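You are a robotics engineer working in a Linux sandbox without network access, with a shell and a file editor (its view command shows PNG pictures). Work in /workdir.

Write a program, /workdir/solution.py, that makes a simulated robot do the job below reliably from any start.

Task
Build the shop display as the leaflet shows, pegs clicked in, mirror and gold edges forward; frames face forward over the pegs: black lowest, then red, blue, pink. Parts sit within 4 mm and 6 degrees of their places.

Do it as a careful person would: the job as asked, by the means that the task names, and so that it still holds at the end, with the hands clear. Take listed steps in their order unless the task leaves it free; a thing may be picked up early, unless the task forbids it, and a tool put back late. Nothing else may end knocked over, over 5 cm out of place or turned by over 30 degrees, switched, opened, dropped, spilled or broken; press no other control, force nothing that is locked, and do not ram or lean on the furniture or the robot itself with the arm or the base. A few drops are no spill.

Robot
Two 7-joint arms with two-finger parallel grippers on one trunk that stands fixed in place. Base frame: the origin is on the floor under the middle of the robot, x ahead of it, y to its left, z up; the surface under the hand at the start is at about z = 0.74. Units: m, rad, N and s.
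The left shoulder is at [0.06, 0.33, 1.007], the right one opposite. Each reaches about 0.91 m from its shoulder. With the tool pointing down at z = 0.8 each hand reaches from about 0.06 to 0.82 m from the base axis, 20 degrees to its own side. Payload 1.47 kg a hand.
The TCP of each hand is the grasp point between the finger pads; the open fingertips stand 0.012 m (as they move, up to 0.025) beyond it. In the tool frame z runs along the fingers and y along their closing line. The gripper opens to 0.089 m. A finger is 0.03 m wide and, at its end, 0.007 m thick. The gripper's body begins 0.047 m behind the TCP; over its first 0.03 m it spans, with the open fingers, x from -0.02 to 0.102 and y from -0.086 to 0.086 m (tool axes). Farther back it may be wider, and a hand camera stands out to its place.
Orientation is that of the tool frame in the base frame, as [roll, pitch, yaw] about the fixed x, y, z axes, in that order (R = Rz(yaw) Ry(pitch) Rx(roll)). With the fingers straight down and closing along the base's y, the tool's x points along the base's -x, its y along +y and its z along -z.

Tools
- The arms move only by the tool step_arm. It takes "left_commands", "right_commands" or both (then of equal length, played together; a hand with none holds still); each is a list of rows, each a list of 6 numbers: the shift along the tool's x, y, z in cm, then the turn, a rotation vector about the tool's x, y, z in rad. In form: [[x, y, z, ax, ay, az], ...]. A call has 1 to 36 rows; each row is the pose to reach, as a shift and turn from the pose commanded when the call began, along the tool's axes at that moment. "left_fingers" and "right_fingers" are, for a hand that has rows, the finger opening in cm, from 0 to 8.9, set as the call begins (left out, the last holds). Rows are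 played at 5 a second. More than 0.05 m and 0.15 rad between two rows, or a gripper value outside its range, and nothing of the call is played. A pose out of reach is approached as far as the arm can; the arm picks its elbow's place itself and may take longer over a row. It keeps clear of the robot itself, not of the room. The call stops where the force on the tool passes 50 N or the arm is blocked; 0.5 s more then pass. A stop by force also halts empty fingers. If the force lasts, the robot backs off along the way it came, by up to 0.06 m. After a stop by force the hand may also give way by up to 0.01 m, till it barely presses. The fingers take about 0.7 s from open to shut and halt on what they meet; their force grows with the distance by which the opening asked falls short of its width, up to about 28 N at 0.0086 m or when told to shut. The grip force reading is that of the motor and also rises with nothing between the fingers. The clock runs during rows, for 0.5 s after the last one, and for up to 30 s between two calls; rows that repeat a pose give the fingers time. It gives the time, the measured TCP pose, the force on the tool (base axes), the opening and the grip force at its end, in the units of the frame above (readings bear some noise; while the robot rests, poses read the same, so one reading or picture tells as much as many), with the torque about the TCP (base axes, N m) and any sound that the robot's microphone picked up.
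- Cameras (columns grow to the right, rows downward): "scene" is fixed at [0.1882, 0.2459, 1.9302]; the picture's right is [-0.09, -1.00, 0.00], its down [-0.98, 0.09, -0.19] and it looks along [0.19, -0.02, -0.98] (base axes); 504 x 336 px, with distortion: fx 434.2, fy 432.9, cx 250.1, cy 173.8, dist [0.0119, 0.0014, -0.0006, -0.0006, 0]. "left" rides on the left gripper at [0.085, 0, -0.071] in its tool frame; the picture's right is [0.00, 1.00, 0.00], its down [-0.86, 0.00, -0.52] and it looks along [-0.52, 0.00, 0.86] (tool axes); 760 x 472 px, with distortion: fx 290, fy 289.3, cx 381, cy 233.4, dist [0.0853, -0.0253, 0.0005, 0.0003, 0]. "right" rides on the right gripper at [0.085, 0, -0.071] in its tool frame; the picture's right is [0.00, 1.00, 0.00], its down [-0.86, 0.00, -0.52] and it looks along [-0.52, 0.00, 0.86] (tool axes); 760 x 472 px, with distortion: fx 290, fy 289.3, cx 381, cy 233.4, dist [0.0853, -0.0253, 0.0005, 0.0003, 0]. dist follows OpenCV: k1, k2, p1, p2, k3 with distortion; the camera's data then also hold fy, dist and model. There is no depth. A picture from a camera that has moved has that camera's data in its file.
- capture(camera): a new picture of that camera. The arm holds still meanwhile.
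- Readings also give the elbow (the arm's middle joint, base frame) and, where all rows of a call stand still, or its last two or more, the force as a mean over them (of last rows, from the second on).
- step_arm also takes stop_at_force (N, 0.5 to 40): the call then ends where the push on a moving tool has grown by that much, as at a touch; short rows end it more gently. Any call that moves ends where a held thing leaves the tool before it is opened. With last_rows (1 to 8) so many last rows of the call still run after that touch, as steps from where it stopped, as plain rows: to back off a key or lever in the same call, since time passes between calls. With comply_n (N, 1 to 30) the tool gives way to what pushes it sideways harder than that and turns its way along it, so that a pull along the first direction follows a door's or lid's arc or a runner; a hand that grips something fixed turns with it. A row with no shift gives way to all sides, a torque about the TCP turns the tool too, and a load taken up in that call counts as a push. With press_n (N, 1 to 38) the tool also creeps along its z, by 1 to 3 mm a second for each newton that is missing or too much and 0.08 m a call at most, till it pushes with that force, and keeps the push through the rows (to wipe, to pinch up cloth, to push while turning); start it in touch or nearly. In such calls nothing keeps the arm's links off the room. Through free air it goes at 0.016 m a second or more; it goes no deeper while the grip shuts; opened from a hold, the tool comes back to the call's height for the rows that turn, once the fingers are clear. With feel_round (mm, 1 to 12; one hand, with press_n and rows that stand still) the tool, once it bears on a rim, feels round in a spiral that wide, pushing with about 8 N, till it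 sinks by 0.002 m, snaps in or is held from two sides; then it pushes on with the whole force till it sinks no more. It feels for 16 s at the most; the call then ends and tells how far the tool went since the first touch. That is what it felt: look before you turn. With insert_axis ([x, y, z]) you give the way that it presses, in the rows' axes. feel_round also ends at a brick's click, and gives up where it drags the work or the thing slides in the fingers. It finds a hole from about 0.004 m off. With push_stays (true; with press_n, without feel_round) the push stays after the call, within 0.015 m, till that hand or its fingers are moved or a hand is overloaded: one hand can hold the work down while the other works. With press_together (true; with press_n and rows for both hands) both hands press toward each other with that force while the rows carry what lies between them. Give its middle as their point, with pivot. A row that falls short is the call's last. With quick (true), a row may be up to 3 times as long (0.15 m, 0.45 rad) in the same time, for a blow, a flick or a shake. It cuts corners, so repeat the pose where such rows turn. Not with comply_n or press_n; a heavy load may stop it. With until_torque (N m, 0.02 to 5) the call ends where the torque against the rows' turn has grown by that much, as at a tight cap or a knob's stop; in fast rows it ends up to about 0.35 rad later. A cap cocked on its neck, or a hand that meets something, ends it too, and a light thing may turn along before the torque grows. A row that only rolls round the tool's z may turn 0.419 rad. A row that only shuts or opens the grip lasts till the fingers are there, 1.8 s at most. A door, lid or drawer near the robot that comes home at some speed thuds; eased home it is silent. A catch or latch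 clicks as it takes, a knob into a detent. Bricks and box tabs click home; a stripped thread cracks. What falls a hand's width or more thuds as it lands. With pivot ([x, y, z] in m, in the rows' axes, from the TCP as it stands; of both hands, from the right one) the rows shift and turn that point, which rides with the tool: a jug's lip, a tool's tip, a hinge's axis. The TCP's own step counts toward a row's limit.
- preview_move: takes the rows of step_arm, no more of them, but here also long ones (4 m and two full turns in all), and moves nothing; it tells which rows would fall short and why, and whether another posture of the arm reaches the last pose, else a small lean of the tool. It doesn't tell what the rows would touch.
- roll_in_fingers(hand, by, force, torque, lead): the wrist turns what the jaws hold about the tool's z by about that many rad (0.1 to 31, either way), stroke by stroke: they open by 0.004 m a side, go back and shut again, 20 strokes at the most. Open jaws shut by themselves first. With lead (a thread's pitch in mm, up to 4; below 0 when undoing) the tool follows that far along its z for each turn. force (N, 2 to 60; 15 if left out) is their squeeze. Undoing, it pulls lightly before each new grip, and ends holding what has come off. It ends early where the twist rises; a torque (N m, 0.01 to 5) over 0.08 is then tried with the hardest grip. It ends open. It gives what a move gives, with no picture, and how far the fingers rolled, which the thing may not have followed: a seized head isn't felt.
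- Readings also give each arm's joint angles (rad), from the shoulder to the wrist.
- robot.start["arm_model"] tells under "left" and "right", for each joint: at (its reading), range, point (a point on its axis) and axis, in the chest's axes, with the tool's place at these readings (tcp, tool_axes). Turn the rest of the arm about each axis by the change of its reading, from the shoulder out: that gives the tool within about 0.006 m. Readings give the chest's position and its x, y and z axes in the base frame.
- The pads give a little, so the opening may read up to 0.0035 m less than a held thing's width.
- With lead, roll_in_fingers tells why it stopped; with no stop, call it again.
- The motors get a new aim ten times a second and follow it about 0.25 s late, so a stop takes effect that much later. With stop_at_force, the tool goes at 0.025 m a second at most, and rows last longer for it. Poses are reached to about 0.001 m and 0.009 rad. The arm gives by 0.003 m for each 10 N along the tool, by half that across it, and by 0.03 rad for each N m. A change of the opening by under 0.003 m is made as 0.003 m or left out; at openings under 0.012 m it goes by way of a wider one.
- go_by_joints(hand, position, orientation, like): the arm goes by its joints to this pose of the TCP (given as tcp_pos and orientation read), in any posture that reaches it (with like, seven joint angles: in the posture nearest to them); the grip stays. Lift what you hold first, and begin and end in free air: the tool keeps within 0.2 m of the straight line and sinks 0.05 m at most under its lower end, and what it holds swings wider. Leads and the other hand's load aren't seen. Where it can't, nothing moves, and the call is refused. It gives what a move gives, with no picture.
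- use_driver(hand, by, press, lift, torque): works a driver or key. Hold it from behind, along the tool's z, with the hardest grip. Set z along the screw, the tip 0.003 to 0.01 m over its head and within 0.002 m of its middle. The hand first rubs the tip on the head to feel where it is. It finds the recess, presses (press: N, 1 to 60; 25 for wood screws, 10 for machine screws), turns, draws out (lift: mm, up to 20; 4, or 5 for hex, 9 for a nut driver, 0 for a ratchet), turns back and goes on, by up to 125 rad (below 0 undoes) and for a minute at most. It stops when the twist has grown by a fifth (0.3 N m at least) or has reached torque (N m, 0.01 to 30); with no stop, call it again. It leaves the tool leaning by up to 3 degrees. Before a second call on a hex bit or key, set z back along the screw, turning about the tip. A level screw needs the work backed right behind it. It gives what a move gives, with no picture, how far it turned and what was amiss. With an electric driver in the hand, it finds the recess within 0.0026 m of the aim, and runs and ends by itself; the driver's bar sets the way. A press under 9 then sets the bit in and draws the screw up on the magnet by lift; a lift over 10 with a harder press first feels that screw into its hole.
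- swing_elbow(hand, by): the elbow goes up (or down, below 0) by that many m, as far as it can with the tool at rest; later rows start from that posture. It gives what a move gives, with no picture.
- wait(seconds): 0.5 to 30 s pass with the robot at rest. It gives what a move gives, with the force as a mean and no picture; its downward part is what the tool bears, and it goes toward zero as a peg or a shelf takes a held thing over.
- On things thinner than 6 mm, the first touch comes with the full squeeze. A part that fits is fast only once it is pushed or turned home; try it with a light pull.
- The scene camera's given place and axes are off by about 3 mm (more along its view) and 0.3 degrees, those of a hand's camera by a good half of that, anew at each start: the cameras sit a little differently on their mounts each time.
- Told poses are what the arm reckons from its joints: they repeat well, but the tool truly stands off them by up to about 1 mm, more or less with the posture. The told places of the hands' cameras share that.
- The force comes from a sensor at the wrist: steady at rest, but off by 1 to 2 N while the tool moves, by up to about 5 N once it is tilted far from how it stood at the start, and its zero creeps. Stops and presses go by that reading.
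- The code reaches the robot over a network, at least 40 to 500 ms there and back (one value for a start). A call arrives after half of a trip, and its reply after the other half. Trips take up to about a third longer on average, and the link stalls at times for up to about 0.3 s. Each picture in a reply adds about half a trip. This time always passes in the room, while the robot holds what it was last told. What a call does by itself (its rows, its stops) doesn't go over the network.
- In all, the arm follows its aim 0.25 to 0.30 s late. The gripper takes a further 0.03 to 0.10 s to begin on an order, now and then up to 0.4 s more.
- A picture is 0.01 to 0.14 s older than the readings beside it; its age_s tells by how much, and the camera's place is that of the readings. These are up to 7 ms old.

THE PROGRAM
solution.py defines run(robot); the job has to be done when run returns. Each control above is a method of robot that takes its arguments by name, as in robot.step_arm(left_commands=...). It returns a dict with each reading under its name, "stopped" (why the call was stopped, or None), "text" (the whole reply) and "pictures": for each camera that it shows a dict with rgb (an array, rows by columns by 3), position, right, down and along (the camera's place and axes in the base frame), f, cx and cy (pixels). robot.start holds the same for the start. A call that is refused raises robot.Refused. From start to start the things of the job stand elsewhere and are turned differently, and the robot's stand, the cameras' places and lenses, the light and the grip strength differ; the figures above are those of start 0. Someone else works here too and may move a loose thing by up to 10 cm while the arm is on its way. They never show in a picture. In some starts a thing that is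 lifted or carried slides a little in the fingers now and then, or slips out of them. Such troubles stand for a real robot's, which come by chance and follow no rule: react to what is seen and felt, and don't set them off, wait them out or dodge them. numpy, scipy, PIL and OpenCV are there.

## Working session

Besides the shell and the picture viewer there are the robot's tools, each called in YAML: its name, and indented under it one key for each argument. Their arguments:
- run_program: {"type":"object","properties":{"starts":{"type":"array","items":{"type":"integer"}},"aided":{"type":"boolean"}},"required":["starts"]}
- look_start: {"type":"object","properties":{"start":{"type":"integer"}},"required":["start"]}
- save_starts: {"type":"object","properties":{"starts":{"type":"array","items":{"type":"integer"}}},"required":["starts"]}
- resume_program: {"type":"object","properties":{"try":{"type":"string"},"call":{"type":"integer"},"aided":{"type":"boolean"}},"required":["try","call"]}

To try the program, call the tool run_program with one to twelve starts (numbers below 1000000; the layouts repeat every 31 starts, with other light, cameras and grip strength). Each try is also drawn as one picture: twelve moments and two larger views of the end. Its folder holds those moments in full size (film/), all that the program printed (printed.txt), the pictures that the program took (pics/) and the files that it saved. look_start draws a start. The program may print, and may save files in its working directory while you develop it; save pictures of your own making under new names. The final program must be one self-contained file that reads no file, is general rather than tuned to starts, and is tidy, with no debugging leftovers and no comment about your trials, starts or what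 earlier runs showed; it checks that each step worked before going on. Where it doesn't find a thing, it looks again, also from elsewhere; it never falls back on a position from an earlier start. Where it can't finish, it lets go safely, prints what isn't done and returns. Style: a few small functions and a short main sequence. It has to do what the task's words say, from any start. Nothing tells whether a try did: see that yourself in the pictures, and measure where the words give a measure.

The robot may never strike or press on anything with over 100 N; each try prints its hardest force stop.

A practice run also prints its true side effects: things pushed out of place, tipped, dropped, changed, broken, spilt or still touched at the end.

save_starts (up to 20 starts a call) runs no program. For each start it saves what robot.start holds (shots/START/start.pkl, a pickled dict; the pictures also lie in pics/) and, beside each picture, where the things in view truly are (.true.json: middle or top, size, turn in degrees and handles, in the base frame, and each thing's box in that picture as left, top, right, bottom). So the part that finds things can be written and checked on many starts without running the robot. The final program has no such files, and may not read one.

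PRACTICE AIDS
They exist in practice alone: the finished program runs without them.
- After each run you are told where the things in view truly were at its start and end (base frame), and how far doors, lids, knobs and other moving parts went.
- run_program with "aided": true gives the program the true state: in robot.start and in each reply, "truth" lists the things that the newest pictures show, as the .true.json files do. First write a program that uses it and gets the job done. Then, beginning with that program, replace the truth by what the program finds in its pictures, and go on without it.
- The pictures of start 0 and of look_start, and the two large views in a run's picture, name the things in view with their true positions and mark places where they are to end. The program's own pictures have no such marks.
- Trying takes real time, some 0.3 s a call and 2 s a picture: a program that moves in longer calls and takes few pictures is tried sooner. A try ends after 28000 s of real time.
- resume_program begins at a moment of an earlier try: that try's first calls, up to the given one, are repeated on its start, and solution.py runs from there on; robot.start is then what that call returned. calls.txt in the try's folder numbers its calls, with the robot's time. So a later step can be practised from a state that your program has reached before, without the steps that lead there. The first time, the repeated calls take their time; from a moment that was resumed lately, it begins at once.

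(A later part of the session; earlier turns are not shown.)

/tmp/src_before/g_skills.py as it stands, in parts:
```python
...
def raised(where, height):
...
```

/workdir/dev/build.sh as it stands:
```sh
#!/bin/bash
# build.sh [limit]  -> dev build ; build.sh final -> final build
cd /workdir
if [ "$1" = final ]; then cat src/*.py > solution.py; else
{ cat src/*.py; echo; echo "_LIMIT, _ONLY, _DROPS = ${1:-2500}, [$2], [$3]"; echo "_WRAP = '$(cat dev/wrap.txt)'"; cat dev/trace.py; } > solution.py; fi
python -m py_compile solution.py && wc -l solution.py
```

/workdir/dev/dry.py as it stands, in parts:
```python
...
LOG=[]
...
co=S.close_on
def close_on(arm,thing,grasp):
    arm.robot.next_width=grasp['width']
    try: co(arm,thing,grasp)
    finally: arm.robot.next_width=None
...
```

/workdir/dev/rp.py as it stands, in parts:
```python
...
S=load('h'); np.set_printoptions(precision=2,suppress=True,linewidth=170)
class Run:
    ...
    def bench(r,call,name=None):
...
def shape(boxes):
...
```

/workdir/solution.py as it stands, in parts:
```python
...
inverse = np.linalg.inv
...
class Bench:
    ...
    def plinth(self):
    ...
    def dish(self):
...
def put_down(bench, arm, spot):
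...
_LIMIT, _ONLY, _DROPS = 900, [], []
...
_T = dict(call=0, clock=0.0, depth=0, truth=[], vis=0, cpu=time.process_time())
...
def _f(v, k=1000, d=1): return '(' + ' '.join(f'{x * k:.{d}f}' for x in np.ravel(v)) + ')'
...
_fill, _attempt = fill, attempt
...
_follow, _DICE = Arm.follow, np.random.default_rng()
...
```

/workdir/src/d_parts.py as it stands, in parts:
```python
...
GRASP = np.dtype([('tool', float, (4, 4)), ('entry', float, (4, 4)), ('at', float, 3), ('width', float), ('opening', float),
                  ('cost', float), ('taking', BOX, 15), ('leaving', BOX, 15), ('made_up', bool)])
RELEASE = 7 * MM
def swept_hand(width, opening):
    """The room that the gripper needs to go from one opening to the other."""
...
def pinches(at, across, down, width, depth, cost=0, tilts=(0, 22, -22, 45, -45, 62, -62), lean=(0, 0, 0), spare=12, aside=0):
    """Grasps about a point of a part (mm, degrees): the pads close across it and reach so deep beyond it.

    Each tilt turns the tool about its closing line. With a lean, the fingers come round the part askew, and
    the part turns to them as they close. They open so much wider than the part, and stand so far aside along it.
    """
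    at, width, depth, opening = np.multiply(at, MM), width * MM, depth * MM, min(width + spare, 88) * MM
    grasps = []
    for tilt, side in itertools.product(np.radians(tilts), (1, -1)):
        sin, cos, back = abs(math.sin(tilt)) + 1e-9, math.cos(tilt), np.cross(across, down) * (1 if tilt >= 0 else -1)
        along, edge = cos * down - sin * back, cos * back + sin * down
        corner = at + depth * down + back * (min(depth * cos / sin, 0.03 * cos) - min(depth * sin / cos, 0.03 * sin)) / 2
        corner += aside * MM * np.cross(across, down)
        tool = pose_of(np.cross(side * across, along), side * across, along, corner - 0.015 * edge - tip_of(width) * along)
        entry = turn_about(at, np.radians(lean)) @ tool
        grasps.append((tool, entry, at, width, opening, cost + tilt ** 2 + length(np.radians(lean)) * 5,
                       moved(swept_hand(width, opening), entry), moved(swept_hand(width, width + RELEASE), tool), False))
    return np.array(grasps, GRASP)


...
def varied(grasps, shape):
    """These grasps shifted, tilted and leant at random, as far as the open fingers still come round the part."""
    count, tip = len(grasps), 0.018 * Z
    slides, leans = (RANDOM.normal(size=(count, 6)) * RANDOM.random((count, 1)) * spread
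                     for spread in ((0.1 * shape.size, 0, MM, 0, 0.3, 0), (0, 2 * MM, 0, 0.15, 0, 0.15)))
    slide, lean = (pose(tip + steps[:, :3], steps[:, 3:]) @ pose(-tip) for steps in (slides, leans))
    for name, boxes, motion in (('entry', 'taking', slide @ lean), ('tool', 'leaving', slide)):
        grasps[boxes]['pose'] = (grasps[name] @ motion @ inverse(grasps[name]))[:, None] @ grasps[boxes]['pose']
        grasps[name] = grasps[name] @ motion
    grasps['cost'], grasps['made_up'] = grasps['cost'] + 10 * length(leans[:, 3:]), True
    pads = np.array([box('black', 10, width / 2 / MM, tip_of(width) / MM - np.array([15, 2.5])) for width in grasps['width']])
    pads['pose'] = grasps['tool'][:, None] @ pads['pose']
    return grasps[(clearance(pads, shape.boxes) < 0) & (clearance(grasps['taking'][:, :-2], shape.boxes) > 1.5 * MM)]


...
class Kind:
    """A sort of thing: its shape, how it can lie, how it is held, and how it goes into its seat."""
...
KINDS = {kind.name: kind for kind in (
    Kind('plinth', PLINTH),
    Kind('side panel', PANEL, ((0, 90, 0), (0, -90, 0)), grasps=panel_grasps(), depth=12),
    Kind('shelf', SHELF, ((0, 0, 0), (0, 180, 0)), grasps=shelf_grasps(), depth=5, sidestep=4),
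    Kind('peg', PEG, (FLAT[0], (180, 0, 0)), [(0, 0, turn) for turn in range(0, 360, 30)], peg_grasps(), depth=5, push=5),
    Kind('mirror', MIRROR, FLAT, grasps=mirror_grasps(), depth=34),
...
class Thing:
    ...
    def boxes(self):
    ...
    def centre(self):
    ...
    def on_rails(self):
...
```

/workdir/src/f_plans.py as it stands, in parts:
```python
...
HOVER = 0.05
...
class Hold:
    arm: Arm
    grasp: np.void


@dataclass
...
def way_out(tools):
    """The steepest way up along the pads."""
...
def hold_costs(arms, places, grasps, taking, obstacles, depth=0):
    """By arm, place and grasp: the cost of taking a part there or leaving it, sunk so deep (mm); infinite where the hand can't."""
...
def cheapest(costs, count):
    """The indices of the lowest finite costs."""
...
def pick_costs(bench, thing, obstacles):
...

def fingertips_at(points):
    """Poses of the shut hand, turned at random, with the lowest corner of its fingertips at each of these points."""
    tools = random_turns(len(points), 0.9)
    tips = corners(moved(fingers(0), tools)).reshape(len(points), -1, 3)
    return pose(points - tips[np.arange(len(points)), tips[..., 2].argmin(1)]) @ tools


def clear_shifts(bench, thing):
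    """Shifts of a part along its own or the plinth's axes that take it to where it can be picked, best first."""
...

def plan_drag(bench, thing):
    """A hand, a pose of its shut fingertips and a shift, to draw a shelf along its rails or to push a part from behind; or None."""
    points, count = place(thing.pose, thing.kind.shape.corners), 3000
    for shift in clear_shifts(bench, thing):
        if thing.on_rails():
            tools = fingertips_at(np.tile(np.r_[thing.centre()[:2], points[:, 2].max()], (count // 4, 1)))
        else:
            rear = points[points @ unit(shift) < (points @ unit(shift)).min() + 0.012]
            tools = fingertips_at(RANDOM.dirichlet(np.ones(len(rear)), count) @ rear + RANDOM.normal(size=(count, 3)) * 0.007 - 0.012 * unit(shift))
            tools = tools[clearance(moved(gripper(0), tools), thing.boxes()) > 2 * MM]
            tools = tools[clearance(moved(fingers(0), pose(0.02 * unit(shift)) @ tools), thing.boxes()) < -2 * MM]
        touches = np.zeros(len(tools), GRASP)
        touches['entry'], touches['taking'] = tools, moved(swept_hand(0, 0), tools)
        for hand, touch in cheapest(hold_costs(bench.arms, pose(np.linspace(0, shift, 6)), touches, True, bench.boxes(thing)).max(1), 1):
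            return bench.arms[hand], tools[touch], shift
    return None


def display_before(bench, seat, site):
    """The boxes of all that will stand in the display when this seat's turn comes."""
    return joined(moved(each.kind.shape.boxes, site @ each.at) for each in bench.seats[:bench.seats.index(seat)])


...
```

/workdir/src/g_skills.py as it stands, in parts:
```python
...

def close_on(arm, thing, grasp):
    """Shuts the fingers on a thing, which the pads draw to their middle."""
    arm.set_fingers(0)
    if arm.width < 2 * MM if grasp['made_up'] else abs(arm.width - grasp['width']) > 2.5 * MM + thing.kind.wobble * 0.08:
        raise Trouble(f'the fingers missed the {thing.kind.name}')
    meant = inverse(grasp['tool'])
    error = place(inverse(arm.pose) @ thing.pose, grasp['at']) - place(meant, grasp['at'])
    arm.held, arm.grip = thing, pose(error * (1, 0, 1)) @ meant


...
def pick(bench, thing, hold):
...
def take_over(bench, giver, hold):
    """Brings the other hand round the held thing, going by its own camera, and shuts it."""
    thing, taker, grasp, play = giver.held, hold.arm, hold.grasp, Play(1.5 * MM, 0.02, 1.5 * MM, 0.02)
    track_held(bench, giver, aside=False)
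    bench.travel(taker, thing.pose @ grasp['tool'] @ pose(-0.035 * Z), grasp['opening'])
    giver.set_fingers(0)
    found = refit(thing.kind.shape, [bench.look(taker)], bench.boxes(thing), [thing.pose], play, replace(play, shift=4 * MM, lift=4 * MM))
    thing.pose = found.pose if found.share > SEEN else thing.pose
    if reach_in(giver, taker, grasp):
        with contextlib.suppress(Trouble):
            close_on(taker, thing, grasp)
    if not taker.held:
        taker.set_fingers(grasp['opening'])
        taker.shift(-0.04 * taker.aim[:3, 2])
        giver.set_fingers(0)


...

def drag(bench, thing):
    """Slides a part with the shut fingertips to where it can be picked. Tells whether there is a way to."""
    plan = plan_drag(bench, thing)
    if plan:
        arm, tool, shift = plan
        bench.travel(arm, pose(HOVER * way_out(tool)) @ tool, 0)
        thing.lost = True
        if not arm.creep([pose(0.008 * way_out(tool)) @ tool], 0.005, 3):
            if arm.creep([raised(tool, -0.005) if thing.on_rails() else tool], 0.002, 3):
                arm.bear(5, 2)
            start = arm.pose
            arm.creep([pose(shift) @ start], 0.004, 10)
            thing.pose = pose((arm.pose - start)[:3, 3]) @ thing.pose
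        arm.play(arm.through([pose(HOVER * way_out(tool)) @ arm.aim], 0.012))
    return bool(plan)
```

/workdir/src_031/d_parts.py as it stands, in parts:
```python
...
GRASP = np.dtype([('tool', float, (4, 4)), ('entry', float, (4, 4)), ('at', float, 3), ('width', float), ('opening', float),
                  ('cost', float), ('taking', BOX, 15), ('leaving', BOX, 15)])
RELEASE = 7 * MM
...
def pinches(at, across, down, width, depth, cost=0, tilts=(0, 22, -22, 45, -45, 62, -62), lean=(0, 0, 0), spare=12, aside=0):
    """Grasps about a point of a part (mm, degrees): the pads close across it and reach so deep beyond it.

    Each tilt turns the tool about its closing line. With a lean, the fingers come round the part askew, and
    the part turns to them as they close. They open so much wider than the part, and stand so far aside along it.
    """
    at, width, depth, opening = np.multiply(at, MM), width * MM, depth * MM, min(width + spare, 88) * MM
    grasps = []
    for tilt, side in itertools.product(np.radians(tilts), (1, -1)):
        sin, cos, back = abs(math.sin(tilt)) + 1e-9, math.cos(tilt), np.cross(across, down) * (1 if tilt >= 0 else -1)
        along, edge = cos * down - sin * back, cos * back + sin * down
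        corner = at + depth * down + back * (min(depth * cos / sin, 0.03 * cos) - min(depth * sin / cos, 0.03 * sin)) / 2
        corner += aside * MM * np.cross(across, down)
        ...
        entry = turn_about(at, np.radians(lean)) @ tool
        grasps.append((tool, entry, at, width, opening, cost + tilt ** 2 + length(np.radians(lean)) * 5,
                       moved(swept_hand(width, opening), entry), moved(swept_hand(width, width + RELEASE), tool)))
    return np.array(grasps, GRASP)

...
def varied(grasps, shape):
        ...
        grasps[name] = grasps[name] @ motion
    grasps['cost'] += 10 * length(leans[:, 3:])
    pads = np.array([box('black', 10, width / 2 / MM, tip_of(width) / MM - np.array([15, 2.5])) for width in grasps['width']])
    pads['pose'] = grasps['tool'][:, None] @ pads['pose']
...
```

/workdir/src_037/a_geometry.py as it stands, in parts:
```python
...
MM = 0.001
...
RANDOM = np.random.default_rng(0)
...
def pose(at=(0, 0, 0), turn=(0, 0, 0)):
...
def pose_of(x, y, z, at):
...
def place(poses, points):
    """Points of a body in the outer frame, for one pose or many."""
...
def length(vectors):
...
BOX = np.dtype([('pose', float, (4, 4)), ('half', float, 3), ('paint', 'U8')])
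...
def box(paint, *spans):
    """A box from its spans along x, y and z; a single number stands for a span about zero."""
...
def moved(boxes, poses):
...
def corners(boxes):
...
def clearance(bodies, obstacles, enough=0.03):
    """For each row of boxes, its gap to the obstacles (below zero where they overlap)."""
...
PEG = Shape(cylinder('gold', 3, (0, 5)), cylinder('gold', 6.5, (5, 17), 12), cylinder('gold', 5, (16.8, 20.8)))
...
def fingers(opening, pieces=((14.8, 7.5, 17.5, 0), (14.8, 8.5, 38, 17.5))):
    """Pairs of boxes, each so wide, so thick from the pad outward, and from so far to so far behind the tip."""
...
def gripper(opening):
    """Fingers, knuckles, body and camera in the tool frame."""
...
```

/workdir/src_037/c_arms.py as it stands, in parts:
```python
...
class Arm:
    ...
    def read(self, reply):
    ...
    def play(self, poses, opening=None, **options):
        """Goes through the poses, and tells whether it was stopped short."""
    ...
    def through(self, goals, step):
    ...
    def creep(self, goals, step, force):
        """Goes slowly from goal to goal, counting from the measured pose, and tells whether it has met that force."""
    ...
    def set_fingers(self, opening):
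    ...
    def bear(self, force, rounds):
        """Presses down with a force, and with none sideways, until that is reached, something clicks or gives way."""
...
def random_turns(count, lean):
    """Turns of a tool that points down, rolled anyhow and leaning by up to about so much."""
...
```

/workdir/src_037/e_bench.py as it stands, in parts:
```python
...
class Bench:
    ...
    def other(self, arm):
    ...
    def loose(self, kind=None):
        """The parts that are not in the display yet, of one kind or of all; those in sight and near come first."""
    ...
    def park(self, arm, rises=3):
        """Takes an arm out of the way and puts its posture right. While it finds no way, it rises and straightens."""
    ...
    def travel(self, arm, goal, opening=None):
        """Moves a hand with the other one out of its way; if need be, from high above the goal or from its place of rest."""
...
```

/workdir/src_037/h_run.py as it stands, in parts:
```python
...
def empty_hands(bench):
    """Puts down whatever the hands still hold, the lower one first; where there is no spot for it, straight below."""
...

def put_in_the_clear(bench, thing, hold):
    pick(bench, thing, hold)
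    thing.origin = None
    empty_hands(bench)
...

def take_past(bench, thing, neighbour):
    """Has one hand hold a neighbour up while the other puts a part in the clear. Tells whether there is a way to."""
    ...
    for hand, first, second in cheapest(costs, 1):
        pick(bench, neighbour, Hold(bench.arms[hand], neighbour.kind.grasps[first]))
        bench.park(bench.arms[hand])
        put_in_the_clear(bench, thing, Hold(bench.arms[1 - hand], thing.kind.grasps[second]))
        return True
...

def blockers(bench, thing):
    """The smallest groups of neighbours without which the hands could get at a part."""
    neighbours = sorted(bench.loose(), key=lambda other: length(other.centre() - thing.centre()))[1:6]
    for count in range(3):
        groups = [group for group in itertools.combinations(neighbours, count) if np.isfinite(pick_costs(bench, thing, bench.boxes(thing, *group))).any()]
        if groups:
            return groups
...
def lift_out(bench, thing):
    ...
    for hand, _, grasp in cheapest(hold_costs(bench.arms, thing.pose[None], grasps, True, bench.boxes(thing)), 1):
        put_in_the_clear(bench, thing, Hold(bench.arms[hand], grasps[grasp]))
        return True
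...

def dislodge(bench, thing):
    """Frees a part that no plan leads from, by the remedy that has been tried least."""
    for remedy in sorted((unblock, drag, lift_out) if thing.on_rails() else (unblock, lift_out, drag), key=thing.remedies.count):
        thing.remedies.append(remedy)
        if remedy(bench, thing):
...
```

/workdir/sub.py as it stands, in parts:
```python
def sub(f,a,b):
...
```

```bash
cd /workdir && grep -n "def random_turns" -A8 src/*.py; cat > /tmp/e2.py <<'E'
from sub import sub
sub('src/d_parts.py',"('leaving', BOX, 15), ('made_up', bool)])","('leaving', BOX, 15)])")
sub('src/d_parts.py',"moved(swept_hand(width, width + RELEASE), tool), False))","moved(swept_hand(width, width + RELEASE), tool)))")
sub('src/d_parts.py',"    grasps['cost'], grasps['made_up'] = grasps['cost'] + 10 * length(leans[:, 3:]), True\n","    grasps['cost'] += 10 * length(leans[:, 3:])\n")
sub('src/f_plans.py',"""    arm: Arm
    grasp: np.void
""","""    arm: Arm
    grasp: np.void
    anyhow: bool = False  # Whether it will do however the part ends up between the pads.
""")
sub('src/g_skills.py','''def close_on(arm, thing, grasp):
    """Shuts the fingers on a thing, which the pads draw to their middle."""
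    arm.set_fingers(0)
    if arm.width < 2 * MM if grasp['made_up'] else''','''def close_on(thing, hold):
    """Shuts the fingers on a thing, which the pads draw to their middle."""
    arm, grasp = hold.arm, hold.grasp
    arm.set_fingers(0)
    if arm.width < 2 * MM if hold.anyhow else''')
sub('src/g_skills.py',"        close_on(arm, thing, grasp)\n","        close_on(thing, hold)\n")
sub('src/g_skills.py',"            close_on(taker, thing, grasp)\n","            close_on(thing, hold)\n")
sub('src/h_run.py','''def put_in_the_clear(bench, thing, hold):
    pick(bench, thing, hold)
''','''def put_in_the_clear(bench, thing, arm, grasp):
    pick(bench, thing, Hold(arm, grasp, anyhow=True))
''')
sub('src/h_run.py',"put_in_the_clear(bench, thing, Hold(bench.arms[1 - hand], thing.kind.grasps[second]))","put_in_the_clear(bench, thing, bench.arms[1 - hand], thing.kind.grasps[second])")
sub('src/h_run.py',"put_in_the_clear(bench, thing, Hold(bench.arms[hand], grasps[grasp]))","put_in_the_clear(bench, thing, bench.arms[hand], grasps[grasp])")
sub('src/h_run.py','''def blockers(bench, thing):
    """The smallest groups of neighbours without which the hands could get at a part."""
    neighbours = sorted(bench.loose(), key=lambda other: length(other.centre() - thing.centre()))[1:6]
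    for count in range(3):
        groups = [group for group in itertools.combinations(neighbours, count) if np.isfinite(pick_costs(bench, thing, bench.boxes(thing, *group))).any()]
''','''def neighbours(bench, thing):
    return sorted(bench.loose(), key=lambda other: length(other.centre() - thing.centre()))[1:6]


def blockers(bench, thing):
    """The smallest groups of neighbours without which the hands could get at a part."""
    for count in range(3):
        groups = itertools.combinations(neighbours(bench, thing), count)
        groups = [group for group in groups if np.isfinite(pick_costs(bench, thing, bench.boxes(thing, *group))).any()]
''')
sub('src/h_run.py','''def dislodge(bench, thing):
    """Frees a part that no plan leads from, by the remedy that has been tried least."""
    for remedy in sorted((unblock, drag, lift_out) if thing.on_rails() else (unblock, lift_out, drag), key=thing.remedies.count):
''','''def drag(bench, thing):
    """Slides a part to where it can be picked; if need be, while the other hand holds a neighbour up. Tells whether there is a way to."""
    shifts = clear_shifts(bench, thing)
    for neighbour in [None, *sorted(neighbours(bench, thing)[:3], key=lambda other: -other.centre()[2])]:
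        lifts = pick_costs(bench, neighbour, bench.boxes(neighbour))[::-1] if neighbour else np.zeros((2, 1))
        plan = plan_drag(bench.arms, thing, shifts, bench.boxes(thing, neighbour), lifts.min(1))
        if plan:
            if neighbour:
                hold_up(bench, neighbour, bench.other(plan[0]), lifts[bench.arms.index(plan[0])].argmin())
            slide(bench, thing, *plan)
            empty_hands(bench)
            return True
    return False


def dislodge(bench, thing):
    """Frees a part that no plan leads from, by the remedy that has been tried least."""
    for remedy in sorted((unblock, drag, lift_out) if thing.on_rails() else (unblock, lift_out, drag), key=thing.remedies.count):
''')
sub('src/h_run.py','''        pick(bench, neighbour, Hold(bench.arms[hand], neighbour.kind.grasps[first]))
        bench.park(bench.arms[hand])
''','''        hold_up(bench, neighbour, bench.arms[hand], first)
''')
sub('src/h_run.py','''def take_past(bench, thing, neighbour):''','''def hold_up(bench, thing, arm, grasp):
    pick(bench, thing, Hold(arm, thing.kind.grasps[grasp]))
    bench.park(arm)


def take_past(bench, thing, neighbour):''')
g='src/g_skills.py'; s=open(g).read(); a=s.index("def drag(bench, thing):")
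open(g,'w').write(s[:a]+'''def slide(bench, thing, arm, tool, shift):
    """Brings the shut fingertips to this pose on or behind a part, and shifts it with them."""
    bench.travel(arm, pose(HOVER * way_out(tool)) @ tool, 0)
    thing.lost = True
    if not arm.creep([pose(0.008 * way_out(tool)) @ tool], 0.005, 3):
        if arm.creep([raised(tool, -0.005) if thing.on_rails() else tool], 0.002, 3):
            arm.bear(5, 2)
        start = arm.pose
        arm.creep([pose(shift) @ start], 0.004, 10)
        thing.pose = pose((arm.pose - start)[:3, 3]) @ thing.pose
    arm.play(arm.through([pose(HOVER * way_out(tool)) @ arm.aim], 0.012))
''')
sub('src/f_plans.py','''def fingertips_at(points):
    """Poses of the shut hand, turned at random, with the lowest corner of its fingertips at each of these points."""
    tools = random_turns(len(points), 0.9)
    tips''','''def fingertips_at(points, way):
    """Poses of the shut hand with the lowest corner of its fingertips at these points; half of them about square to this way."""
    count, side = len(points) // 2, np.cross(Z, way)
    square = RANDOM.choice([pose_of(k * side, k * way, -Z, np.zeros(3)) for k in (1, -1)], count)
    tools = np.r_[square @ pose(turn=RANDOM.normal(size=(count, 3)) * (0.35, 0.15, 0.12)), random_turns(len(points) - count, 0.9)]
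    tips''')
f='src/f_plans.py'; s=open(f).read(); a=s.index("def plan_drag("); b=s.index("def display_before(")
open(f,'w').write(s[:a]+'''def plan_drag(arms, thing, shifts, obstacles, surcharges):
    """A hand, a pose of its shut fingertips and a shift, to draw a shelf along its rails or to push a part from behind; or None."""
    points, count = place(thing.pose, thing.kind.shape.corners), 6000
    for shift, way in ((shift, unit(shift)) for shift in shifts if np.isfinite(surcharges).any()):
        if thing.on_rails():
            tools = fingertips_at(np.tile(np.r_[thing.centre()[:2], points[:, 2].max()], (count // 4, 1)), way)
        else:
            rear = points[points @ way < (points @ way).min() + 0.012]
            tools = fingertips_at(RANDOM.dirichlet(np.ones(len(rear)), count) @ rear + RANDOM.normal(size=(count, 3)) * 0.007 - 0.012 * way, way)
            tools = tools[clearance(moved(gripper(0), tools), thing.boxes()) > 2 * MM]
            tools = tools[clearance(moved(fingers(0), pose(0.02 * way) @ tools), thing.boxes()) < -2 * MM]
        touches = np.zeros(len(tools), GRASP)
        touches['entry'], touches['taking'] = tools, moved(swept_hand(0, 0), tools)
        costs = hold_costs(arms, pose(np.linspace(0, shift, 6)), touches, True, obstacles).max(1)
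        for hand, touch in cheapest(costs + surcharges[:, None], 1):
            return arms[hand], tools[touch], shift
    return None


'''+s[b:])
E
PYTHONPATH=/workdir python /tmp/e2.py && grep -n "made_up" src/*.py dev/*.py | head; grep -n "def pose_of" -A5 src/a_geometry.py; cat dv.py | head -20
```

```text
src/c_arms.py:292:def random_turns(count, lean):
src/c_arms.py-293-    """Turns of a tool that points down, rolled anyhow and leaning by up to about so much."""
src/c_arms.py-294-    leans = np.clip(RANDOM.normal(size=(count, 3)) * (0.53, 0.53, 0), -1, 1) * lean
src/c_arms.py-295-    return pose(turn=leans) @ pose(turn=np.outer(RANDOM.uniform(0, 2 * math.pi, count), Z)) @ pointing_down(0, 0, 0)
33:def pose_of(x, y, z, at):
34-    result = np.eye(4)
35-    result[:3] = np.transpose([x, y, z, at])
36-    return result
37-
38-
# dev helpers: load the source parts as one module, truth poses, overlays
import glob, numpy as np, cv2, math, types, sys
def load(upto='z'):
    m = types.ModuleType('sol'); sys.modules['sol'] = m
    for f in sorted(glob.glob('/workdir/src/*.py')):
        if f.split('/')[-1][0] <= upto: exec(compile(open(f).read(), f, 'exec'), m.__dict__)
    return m
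def true_pose(S, t):
    n = t['name']; yaw = math.radians(t['yaw']); c = np.array(t['centre'], float)
    for key, shape, off in (('plinth', S.PLINTH, 0), ('side', S.PANEL, -math.pi / 2), ('shelf', S.SHELF, 0), ('mirror', S.MIRROR, 0), ('header', S.HEADER, 0), ('plate', S.PLATE, 0)):
        if key in n:
            T = S.pose(turn=[0, 0, yaw + off]); T[:3, 3] = c - T[:3, :3] @ shape.centre
            T[2, 3] = t['foot_top_z'][0]
            return key, shape, T
    if 'frame' in n: return 'frame', S.FRAMES['blue'], S.pose([c[0], c[1], t['foot_top_z'][0]], [0, 0, yaw])
    if 'peg' in n:
        T = S.pose(turn=[0, 0, yaw]) @ S.pose(turn=[0, math.radians(t['tilt']), 0]); T[:3, 3] = c + [0, 0, 0.0005] - T[:3, :3] @ S.PEG.centre
        return 'peg', S.PEG, T
def green_level(pics):
    c = np.concatenate([p['rgb'][::4, ::4].reshape(-1, 3) for p in pics]).astype(float)
```

```bash
cd /workdir && cat > /tmp/e3.py <<'E'
from sub import sub
sub('src/f_plans.py','''def fingertips_at(points, way):
    """Poses of the shut hand with the lowest corner of its fingertips at these points; half of them about square to this way."""
    count, side = len(points) // 2, np.cross(Z, way)
    square = RANDOM.choice([pose_of(k * side, k * way, -Z, np.zeros(3)) for k in (1, -1)], count)
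    tools = np.r_[square @ pose(turn=RANDOM.normal(size=(count, 3)) * (0.35, 0.15, 0.12)), random_turns(len(points) - count, 0.9)]
    tips = corners(moved(fingers(0), tools)).reshape(len(points), -1, 3)
    return pose(points - tips[np.arange(len(points)), tips[..., 2].argmin(1)]) @ tools
''','''def fingertips_at(points, turns):
    """Poses of the shut hand, so turned, with the lowest corner of its fingertips at each of these points."""
    tips = corners(moved(fingers(0), turns)).reshape(len(turns), -1, 3)
    return pose(points - tips[np.arange(len(turns)), tips[..., 2].argmin(1)]) @ turns


def pushing_poses(thing, way, count=3000):
    """Poses of the shut hand just behind a part that is to go this way: turned anyhow, or about square to it, as a gap needs."""
    square = RANDOM.choice([pose_of(side * np.cross(Z, way), side * way, -Z, np.zeros(3)) for side in (1, -1)], count)
    turns = np.r_[random_turns(count, 0.9), square @ pose(turn=RANDOM.normal(size=(count, 3)) * (0.35, 0.15, 0.12))]
    points = place(thing.pose, thing.kind.shape.corners)
    rear = points[points @ way < (points @ way).min() + 0.012]
    behind = RANDOM.dirichlet(np.ones(len(rear)), 2 * count) @ rear + RANDOM.normal(size=(2 * count, 3)) * 0.007 - 0.012 * way
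    tools = fingertips_at(behind, turns)
    tools = tools[clearance(moved(gripper(0), tools), thing.boxes()) > 2 * MM]
    return tools[clearance(moved(fingers(0), pose(0.02 * way) @ tools), thing.boxes()) < -2 * MM]
''')
f='src/f_plans.py'; s=open(f).read(); a=s.index("    points, count = place(thing.pose, thing.kind.shape.corners), 6000"); b=s.index("        touches = np.zeros(len(tools), GRASP)")
open(f,'w').write(s[:a]+'''    top = np.r_[thing.centre()[:2], corners(thing.boxes())[..., 2].max()]
    for shift in shifts if np.isfinite(surcharges).any() else ():
        tools = fingertips_at(top, random_turns(750, 0.9)) if thing.on_rails() else pushing_poses(thing, unit(shift))
'''+s[b:])
E
PYTHONPATH=/workdir python /tmp/e3.py; cat > dev/gap3.py <<'E'
from rp import *
r=Run('035_185'); B=r.bench(313,'bring'); t=B.loose(S.KINDS['peg'])[0]
mirror=B.loose(S.KINDS['mirror'])[0]; rest=t.kind.resting[0]; c0=S.place(rest,S.PEG.centre)
def at(x,y,yaw): return S.pose((x,y,0),np.radians(yaw)*S.Z)@S.pose(-c0*(1,1,0))@rest
for x,y,yaw in ((0.5,0.137,40),(0.5,0.141,130),(0.5,0.145,90),(0.56,0.141,0),(0.56,0.118,90),(0.6,0.137,60),(0.46,0.147,90)):
    t.pose=at(x,y,yaw); t0=time.time(); sh=S.clear_shifts(B,t); out=''
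    for nb in (None,mirror):
        p=S.plan_drag(B.arms,t,sh,B.boxes(t,nb),np.zeros(2))
        if p:
            arm,tool,shift=p; tips=S.corners(S.moved(S.fingers(0)[:2],tool)).reshape(-1,3); low=tips[np.argsort(tips[:,2])[:8]]
            out+=f' | {"mirror up" if nb else "plain"} {arm.side} shift {(shift*1000).round()} z{tool[:3,2].round(2)} x{tool[:3,0].round(2)} tips y {(low[:,1].min()-y)*1000:.0f}..{(low[:,1].max()-y)*1000:.0f} z {(low[:,2].min()-.74)*1000:.1f}..{(low[:,2].max()-.74)*1000:.1f}'; break
    print(x,y,yaw,len(sh),f'{time.time()-t0:.0f}s',out,flush=True)
E
OMP_NUM_THREADS=1 timeout 200 python dev/gap3.py
```

```text
0.5 0.137 40 10 10s  | mirror up right shift [210.  -7.   0.] z[-0.04  0.56 -0.83] x[ 0.99 -0.1  -0.11] tips y -3..12 z 8.4..19.9
0.5 0.141 130 10 10s  | mirror up left shift [230.  -7.   0.] z[-0.01  0.39 -0.92] x[ 1.   -0.03 -0.02] tips y -10..5 z 4.7..11.2
0.5 0.145 90 10 16s  | mirror up left shift [190.  -6.   0.] z[ 0.28  0.44 -0.85] x[-0.95  0.22 -0.21] tips y -14..6 z 6.9..20.2
0.56 0.141 0 10 17s  | mirror up right shift [130.  -4.   0.] z[-0.11  0.74 -0.66] x[-0.1   0.65  0.75] tips y -13..2 z 10.3..21.9
0.56 0.118 90 10 18s  | mirror up left shift [170.  -0.   0.] z[ 0.08  0.33 -0.94] x[ 0.04 -0.95 -0.32] tips y 0..28 z 7.7..18.6
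0.6 0.137 60 10 19s  | mirror up left shift [90. -3.  0.] z[ 0.49  0.52 -0.7 ] x[ 0.85 -0.12  0.51] tips y -12..10 z 7.9..23.8
0.46 0.147 90 10 5s  | plain right shift [-90.   0.  -0.] z[ 0.3  -0.01 -0.95] x[ 0.02  1.   -0.01] tips y -33..-4 z 5.0..9.8
```

```bash
cd /workdir && cat > /tmp/e4.py <<'E'
from sub import sub
sub('src/f_plans.py','''    tools = tools[clearance(moved(gripper(0), tools), thing.boxes()) > 2 * MM]
    return''','''    midline = moved(box('grey', 0, 300, 0), pose_of(np.cross(way, Z), way, Z, thing.centre()))
    tools = tools[clearance(moved(fingers(0), tools), midline) < max(0, thing.kind.shape.size - 0.03) - 1.5 * MM]
    tools = tools[clearance(moved(gripper(0), tools), thing.boxes()) > 2 * MM]
    return''')
E
PYTHONPATH=/workdir python /tmp/e4.py; grep -n "self.size" src/a_geometry.py; grep -n "^def clearance" -A24 src/a_geometry.py; OMP_NUM_THREADS=1 timeout 200 python dev/gap3.py
```

```text
149:        self.size = length(np.ptp(self.corners, axis=0))
153:                count = math.ceil(math.sqrt(half[axis] / self.size * 250))
156:                    inward = -frame[:3, :3] @ (signs * np.minimum(half, self.size / 30))
129:def clearance(bodies, obstacles, enough=0.03):
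130-    """For each row of boxes, its gap to the obstacles (below zero where they overlap)."""
131-    flat, gaps = bodies.ravel(), np.full(bodies.size, float(enough))
132-    points, radii = flat['pose'][:, :, 3].T.astype('f4', order='C'), length(flat['half']).astype('f4')
133-    near = [np.flatnonzero((np.abs(to_local @ points) - half).max(0) < radii + enough) for to_local, half in
134-            zip(inverse(obstacles['pose'])[:, :3].astype('f4'), obstacles['half'][..., None].astype('f4'))]
135-    own, other = np.concatenate([np.zeros(0, int), *near]), np.repeat(np.arange(len(near)), [len(each) for each in near])
136-    for first in range(0, len(own), 2000):
137-        pairs = slice(first, first + 2000)
138-        np.minimum.at(gaps, own[pairs], separation(flat[own[pairs]], obstacles[other[pairs]]))
139-    return gaps.reshape(bodies.shape).min(-1)
140-
141-
142-class Shape:
143-    """Boxes, with points along their edges that the pictures are compared with."""
144-
145-    def __init__(self, *groups):
146-        self.boxes = joined(groups)
147-        self.corners = corners(self.boxes).reshape(-1, 3)
148-        self.centre = (self.corners.min(0) + self.corners.max(0)) / 2
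149-        self.size = length(np.ptp(self.corners, axis=0))
150-        edges = []
151-        for frame, half, paint in self.boxes:
152-            for axis in np.flatnonzero(half > 1.9 * MM):
153-                count = math.ceil(math.sqrt(half[axis] / self.size * 250))
0.5 0.137 40 10 5s  | mirror up left shift [-130.    4.   -0.] z[ 0.22  0.45 -0.86] x[-0.97 -0.   -0.25] tips y -5..9 z 1.8..15.7
0.5 0.141 130 10 5s  | mirror up left shift [150.  -5.   0.] z[-0.09  0.55 -0.83] x[-0.99 -0.15  0.01] tips y -4..13 z 4.4..13.0
0.5 0.145 90 10 9s 
0.56 0.141 0 10 11s 
0.56 0.118 90 10 12s 
0.6 0.137 60 10 12s 
0.46 0.147 90 10 5s  | mirror up right shift [-90.   3.  -0.] z[ 0.07 -0.   -1.  ] x[ 0.1  -1.    0.01] tips y -30..1 z 2.0..3.4
```

```bash
cd /workdir && cat > /tmp/e5.py <<'E'
from sub import sub
sub('src/f_plans.py','''    """Poses of the shut hand just behind a part that is to go this way: turned anyhow, or about square to it, as a gap needs."""
''','''    """Poses of the shut hand just behind a part that is to go this way: turned anyhow, or about square to it, as a gap needs.

    The more remedies have been tried on the part, the farther off its middle it may be met.
    """
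''')
sub('src/f_plans.py',"< max(0, thing.kind.shape.size - 0.03) - 1.5 * MM]","< max(0, thing.kind.shape.size - 0.03) + (len(thing.remedies) / 2 - 3) * MM]")
E
PYTHONPATH=/workdir python /tmp/e5.py; sed -i 's/$/ slide slide_dish hold_up/' dev/wrap.txt; cat dev/dry.py | head -60
cat > dev/gapsim.txt <<'E'

_survey0, _fill1 = survey, fill
def survey(bench, views):
    global choose_site, make_room
    _survey0(bench, views)
    if length(bench.dish.centre()[:2] - (0.535, 0.237)) < 0.02 and bench.plinth.pose[0, 3] > 0.7:
        _ONLY[:] = [1, 2]; print('DISH TEST'); return
    if 'peg' in _T: return
    choose_site, make_room = (lambda bench: None), (lambda bench: None)
    rack = next(t for t in bench.things if t.kind.name == 'mirror rack'); side = np.sign(place(inverse(bench.plinth.pose), rack.centre())[0]); n = 150
    for peg in bench.loose(KINDS['peg']):
        picks = pick_costs(bench, peg, bench.boxes(peg)); firsts = np.unique([g for row in picks for g, in cheapest(row, 8)])
        if not len(firsts) or abs(peg.pose[2, 2]) > 0.5: continue
        at = place(bench.plinth.pose, _DICE.uniform((0.107, -0.07, 0), (0.122, 0.06, 0), (n, 3)) * (side, 1, 1)) * (1, 1, 0); rest = peg.kind.resting[0]
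        spots = pose(at, np.outer(_DICE.uniform(0, 6.28, n), Z)) @ pose(-place(rest, PEG.centre) * (1, 1, 0)) @ rest
        costs = hold_costs(bench.arms, spots, peg.kind.grasps[firsts], False, bench.boxes(peg)) + picks[:, None, firsts]
        costs[:, clearance(moved(PEG.boxes, spots), bench.boxes(peg)) < 1.5 * MM] = math.inf
        for hand, spot, g in cheapest(costs + 8 * _DICE.random((1, n, 1)), 1):
            def put(bench):
                pick(bench, peg, Hold(bench.arms[hand], peg.kind.grasps[firsts[g]])); put_down(bench, bench.arms[hand], spots[spot])
            attempt(put, bench); peg.lost, peg.missing, _T['peg'] = True, 1, peg
            print('GAP PEG', _f(place(inverse(bench.plinth.pose), peg.centre()), d=0), 'gap %.0f' % (1000 * clearance(bench.plinth.boxes()[None], rack.boxes(), 0.2)[0])); return
    print('NO GAP'); raise _Enough
def fill(bench, seat):
    if seat is bench.seats[7] and 'peg' in _T:
        peg = _T['peg']; peg.lost, peg.missing, peg.fallen = False, 0, True
        bench.things = [t for t in bench.things if t is peg or t.kind is not peg.kind]; print('peg from', int(_T['clock']))
        try: _fill(bench, seat); print('PEG IN')
        except Trouble as e: print('FAILED', e)
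        raise _Enough
    _fill1(bench, seat)
def attempt(step, bench, *a): _attempt(step, bench, *a)
E
dev/build.sh 950 1,2,3,4,5,6,7; cat dev/gapsim.txt >> solution.py; python -m py_compile solution.py
```

```text
# dry run: exact kinematics, perception that confirms what is believed
import sys; sys.path.insert(0,'/workdir'); sys.path.insert(0,'/workdir/dev')
L=list(map(int,sys.argv[1:])); sys.argv=['x']; from off import *; import traceback,re
from scipy.spatial.transform import Rotation
class Mock:
    Refused=KeyError
    def __init__(m,B): m.B=B; m.t=0; m.pics=0; m.next_width=None; m.state={a.side:[a.aim.copy(),a.joints.copy(),0.089] for a in B.arms}; m.bear=False
    def reply(m,text=''):
        r=dict(stopped=None,text=text)
        for s,(T,q,w) in m.state.items(): r.update({s+'_tcp_pos':T[:3,3],s+'_orientation':Rotation.from_matrix(T[:3,:3]).as_euler('xyz'),s+'_joint angles':q,s+'_gripper_width':w,s+'_force':np.zeros(3),s+'_moment':np.zeros(3)})
        return r
    def go_by_joints(m,hand,position,orientation,like): m.state[hand][1]=np.array(like); m.t+=3; LOG.append('go'); return m.reply()
    def step_arm(m,**k):
        text=''
        for a in m.B.arms:
            rows=k.get(a.side+'_commands')
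            if rows is None: continue
            st=m.state[a.side]; rows=np.array(rows); P=st[0]@S.pose(rows[:,:3]/100,rows[:,3:]); assert len(rows)<=36
            d,an=S.offset(np.r_[st[0][None],P[:-1]],P); assert d.max()<0.0501 and an.max()<0.1501,(d.max(),an.max())
            Q=a.chain.track(st[1],P); bad=((Q<a.chain.low-0.15-[0,0,0,.4,0,0,.07])|(Q>a.chain.high+0.15+np.eye(7)[6]*.07)).any(1)|(S.offset(a.chain.forward(Q)[0],P)[0]>0.003)
            n=bad.argmax() if bad.any() else len(P)
            if bad.any(): text='out of reach'; LOG.append('REACH'+str(Q[n].round(2))+f'{n}/{len(P)} {S.offset(a.chain.forward(Q)[0],P)[0][n]*1000:.0f}mm '+'>'.join(f.name for f in traceback.extract_stack()[-7:-2]))
            if n: st[0],st[1]=P[n-1],Q[n-1]
            m.t+=n*0.2+0.8
            f=k.get(a.side+'_fingers')
            if f is not None: st[2]=f/100 if f>0 else m.next_width if m.next_width else st[2] if a.held else 0
        return m.reply(text)
def bear(arm,force,rounds): arm.robot.t+=1.6; arm.clicks+=force>15
S.Arm.bear=bear
LOG=[]
fh=S.find_hole
def find_hole(arm,kind,home,along,step): S.touch_down(arm,home,0.0075); arm.robot.t+=4; return True
S.find_hole=find_hole
ci=S.click_in
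def click_in(arm,top): ci(arm,top); return True
S.click_in=click_in
pd=S.plan_drag
def plan_drag(B,t):
    p=pd(B,t)
    if p: LOG.append(p[0].side[0]+str((S.inverse(t.pose)[:3,:3]@p[2]*1000).round())+str((S.place(S.inverse(t.pose),S.place(p[1],0.024*S.Z))*1000).round())+str(p[1][:3,2].round(1))); t.pose=S.pose(p[2])@t.pose
    return None if not p else p
def drag(B,t): return bool(plan_drag(B,t))
S.drag=drag
import warnings; warnings.simplefilter('ignore')
S.glass_side=lambda where,views,others:where
S.measure=lambda bench,thing,guess,views:S.Fit(guess,90,100)
rt=S.Arm.route
def route(arm,goal,obs):
    r=rt(arm,goal,obs)
    if r is None: LOG.append('noroute')
    return r
S.Arm.route=route
def note(name):
    f=getattr(S,name)
    def g(*a):
        t=[x for x in a if isinstance(x,(S.Thing,S.Seat))]; LOG.append(dict(set_aside='ASIDE:',unblock='UNBLOCK:',draw_display='DRAW',put_down='put',hand_over='H',insert='',seek='SEEK:',drag='DRAG:',lift_out='LIFT:')[name]+(t[0].kind.name[:3] if t else ''))
        if name=='draw_display': B=a[0]; LOG[-1]+=str(((B.site-B.plinth.pose)[:2,3]*1000).round())+f'{np.degrees(S.turn_of(B.site@S.inverse(B.plinth.pose))[2]):.0f}'
        return f(*a)
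    setattr(S,name,g)
for n in 'set_aside unblock draw_display put_down hand_over insert drag lift_out'.split(): note(n)
2469 solution.py
```

```bash
cd /workdir && python - <<'E'
s=open('dev/gapsim.txt').read()
s=s.replace("bench.things = [t for t in bench.things if t is peg or t.kind is not peg.kind]; print","[setattr(t, 'kind', Kind('other', PEG)) for t in bench.loose(peg.kind) if t is not peg]; print")
open('dev/gapsim.txt','w').write(s)
s=open('dev/dry.py').read(); a=s.index("pd=S.plan_drag"); b=s.index("import warnings")
s=s[:a]+'''def slide(B,t,arm,tool,shift): LOG.append(arm.side[0]+str((S.inverse(t.pose)[:3,:3]@shift*1000).round())+str((S.place(S.inverse(t.pose),S.place(tool,0.024*S.Z))*1000).round())+str(tool[:3,2].round(1))); t.pose=S.pose(shift)@t.pose
S.slide=slide
'''+s[b:]
open('dev/dry.py','w').write(s)
E
sed -n 58,100p dev/dry.py; export OMP_NUM_THREADS=1; (timeout 250 python dev/dry.py 16 > /tmp/o1.txt 2>&1 &  timeout 250 python dev/dry.py 15 > /tmp/o2.txt 2>&1; wait); cat /tmp/o1.txt /tmp/o2.txt | cut -c1-900
```

```text
    arm.robot.next_width=grasp['width']
    try: co(arm,thing,grasp)
    finally: arm.robot.next_width=None
S.close_on=close_on
def look(B,arm): arm.robot.pics+=1; return types.SimpleNamespace(camera=arm.pose@arm.mount)
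S.Bench.look=look; S.overview=lambda B:[]; S.survey=lambda B,v:None
S.refit=lambda shape,views,others,starts,play,roam:S.Fit(starts[0],90,100); S.fit=lambda shape,views,others,start,play,**k:S.Fit(start,90,100)
def seek(B,t):
    if t.remedies and t.remedies[-1].__name__=='g': t.lost=False; LOG.append('seek'); return
    sp=S.free_spots(B,t,t.kind.resting[0],B.boxes(t),50); t.pose=sp[np.argmin(sp[:,0,3]+abs(sp[:,1,3]))]; t.lost=False; LOG.append('SEEK:'+t.kind.name[:3])
S.seek=seek; S.print=lambda *a:LOG.append('['+' '.join(map(str,a))+']')
Bench=S.Bench
for s in L:
    S.Bench=Bench; B=scene(s); m=Mock(B); LOG.clear(); t0=time.time()
    for a in B.arms: a.robot=m
    class F:
        park=Bench.park
        def __new__(c,r): return B
    S.Bench=F
    try: S.run(m)
    except Exception: traceback.print_exc()
    line=' '.join(LOG).replace('the hands can not get at the','noget').replace('there is no way to put the','noput')
    for _ in range(3): line=re.sub(r'((?:\S+ ){1,12}?)\1+',lambda m:m[1]+'*'+str(len(m[0])//len(m[1]))+' ',line)
    print(f'{s:2d}',line.replace('[the display is built]','OK')[:600],f'robot {m.t:.0f}s pics {m.pics} cpu {time.time()-t0:.0f}s',flush=True)
Traceback (most recent call last):
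  File "/workdir/dev/dry.py", line 77, in <module>
    try: S.run(m)
         ~~~~~^^^
  File "/workdir/src/h_run.py", line 235, in run
    attempt(build, bench)
    ~~~~~~~^^^^^^^^^^^^^^
  File "/workdir/src/h_run.py", line 39, in attempt
    step(bench, *arguments)
    ~~~~^^^^^^^^^^^^^^^^^^^
  File "/workdir/src/h_run.py", line 228, in build
    fill(bench, seat)
    ~~~~^^^^^^^^^^^^^
  File "/workdir/src/h_run.py", line 205, in fill
    attempt(bring, bench, seat)
    ~~~~~~~^^^^^^^^^^^^^^^^^^^^
  File "/workdir/src/h_run.py", line 39, in attempt
    step(bench, *arguments)
    ~~~~^^^^^^^^^^^^^^^^^^^
  File "/workdir/src/h_run.py", line 185, in bring
    pick(bench, thing, plan.first)
    ~~~~^^^^^^^^^^^^^^^^^^^^^^^^^^
  File "/workdir/src/g_skills.py", line 71, in pick
    take_hold(bench, thing, hold)
    ~~~~~~~~~^^^^^^^^^^^^^^^^^^^^
  File "/workdir/src/g_skills.py", line 56, in take_hold
    close_on(thing, hold)
    ~~~~~~~~^^^^^^^^^^^^^
TypeError: close_on() missing 1 required positional argument: 'grasp'
16 UNBLOCK:she robot 8s pics 2 cpu 15s
Traceback (most recent call last):
  File "/workdir/dev/dry.py", line 77, in <module>
    try: S.run(m)
         ~~~~~^^^
  File "/workdir/src/h_run.py", line 235, in run
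    attempt(build, bench)
    ~~~~~~~^^^^^^^^^^^^^^
  File "/workdir/src/h_run.py", line 39, in attempt
    step(bench, *arguments)
    ~~~~^^^^^^^^^^^^^^^^^^^
  File "/workdir/src/h_run.py", line 228, in build
    fill(bench, seat)
    ~~~~^^^^^^^^^^^^^
  File "/workdir/src/h_run.py", line 205, in fill
    attempt(bring, bench, seat)
    ~~~~~~~^^^^^^^^^^^^^^^^^^^^
  File "/workdir/src/h_run.py", line 39, in attempt
    step(bench, *arguments)
    ~~~~^^^^^^^^^^^^^^^^^^^
  File "/workdir/src/h_run.py", line 185, in bring
    pick(bench, thing, plan.first)
    ~~~~^^^^^^^^^^^^^^^^^^^^^^^^^^
  File "/workdir/src/g_skills.py", line 71, in pick
    take_hold(bench, thing, hold)
    ~~~~~~~~~^^^^^^^^^^^^^^^^^^^^
  File "/workdir/src/g_skills.py", line 56, in take_hold
    close_on(thing, hold)
    ~~~~~~~~^^^^^^^^^^^^^
TypeError: close_on() missing 1 required positional argument: 'grasp'
15 UNBLOCK:she robot 9s pics 2 cpu 16s
```

```bash
cd /workdir && sed -i 's/^def close_on(arm,thing,grasp):/def close_on(thing,hold):\n    arm,grasp=hold.arm,hold.grasp/; s/try: co(arm,thing,grasp)/try: co(thing,hold)/' dev/dry.py; export OMP_NUM_THREADS=1; (timeout 250 python dev/dry.py 16 > /tmp/o1.txt 2>&1 &  timeout 250 python dev/dry.py 15 > /tmp/o2.txt 2>&1; wait); cat /tmp/o1.txt /tmp/o2.txt | tail -20 | cut -c1-900
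```

```text
16 UNBLOCK:she sid *2 UNBLOCK:she DRAW[-59.   1.]-9 UNBLOCK:she DRAW[-67.  -6.]-6 UNBLOCK:she *4 UNBLOCK:she DRAG:she l[  -0. -110.    0.][ 4. 12. 16.][ 0.7 -0.2 -0.7] she H peg put *3 H peg *3 mir hea nam bla go red blu pin OK robot 878s pics 128 cpu 86s
15 UNBLOCK:she sid *2 UNBLOCK:she DRAW[-71.  11.]-0 UNBLOCK:she *4 UNBLOCK:she DRAG:she l[   7. -110.    0.][ 5. 12. 15.][ 0.7  0.1 -0.8] she H peg *2 go peg go H peg mir hea nam bla go red go blu pin noroute *2 go *2 OK robot 794s pics 115 cpu 74s
```

```bash
cd /workdir && dev/build.sh 950 1,2,3,4,5,6,7; cat dev/gapsim.txt >> solution.py; python -m py_compile solution.py
```

```text
2469 solution.py
```

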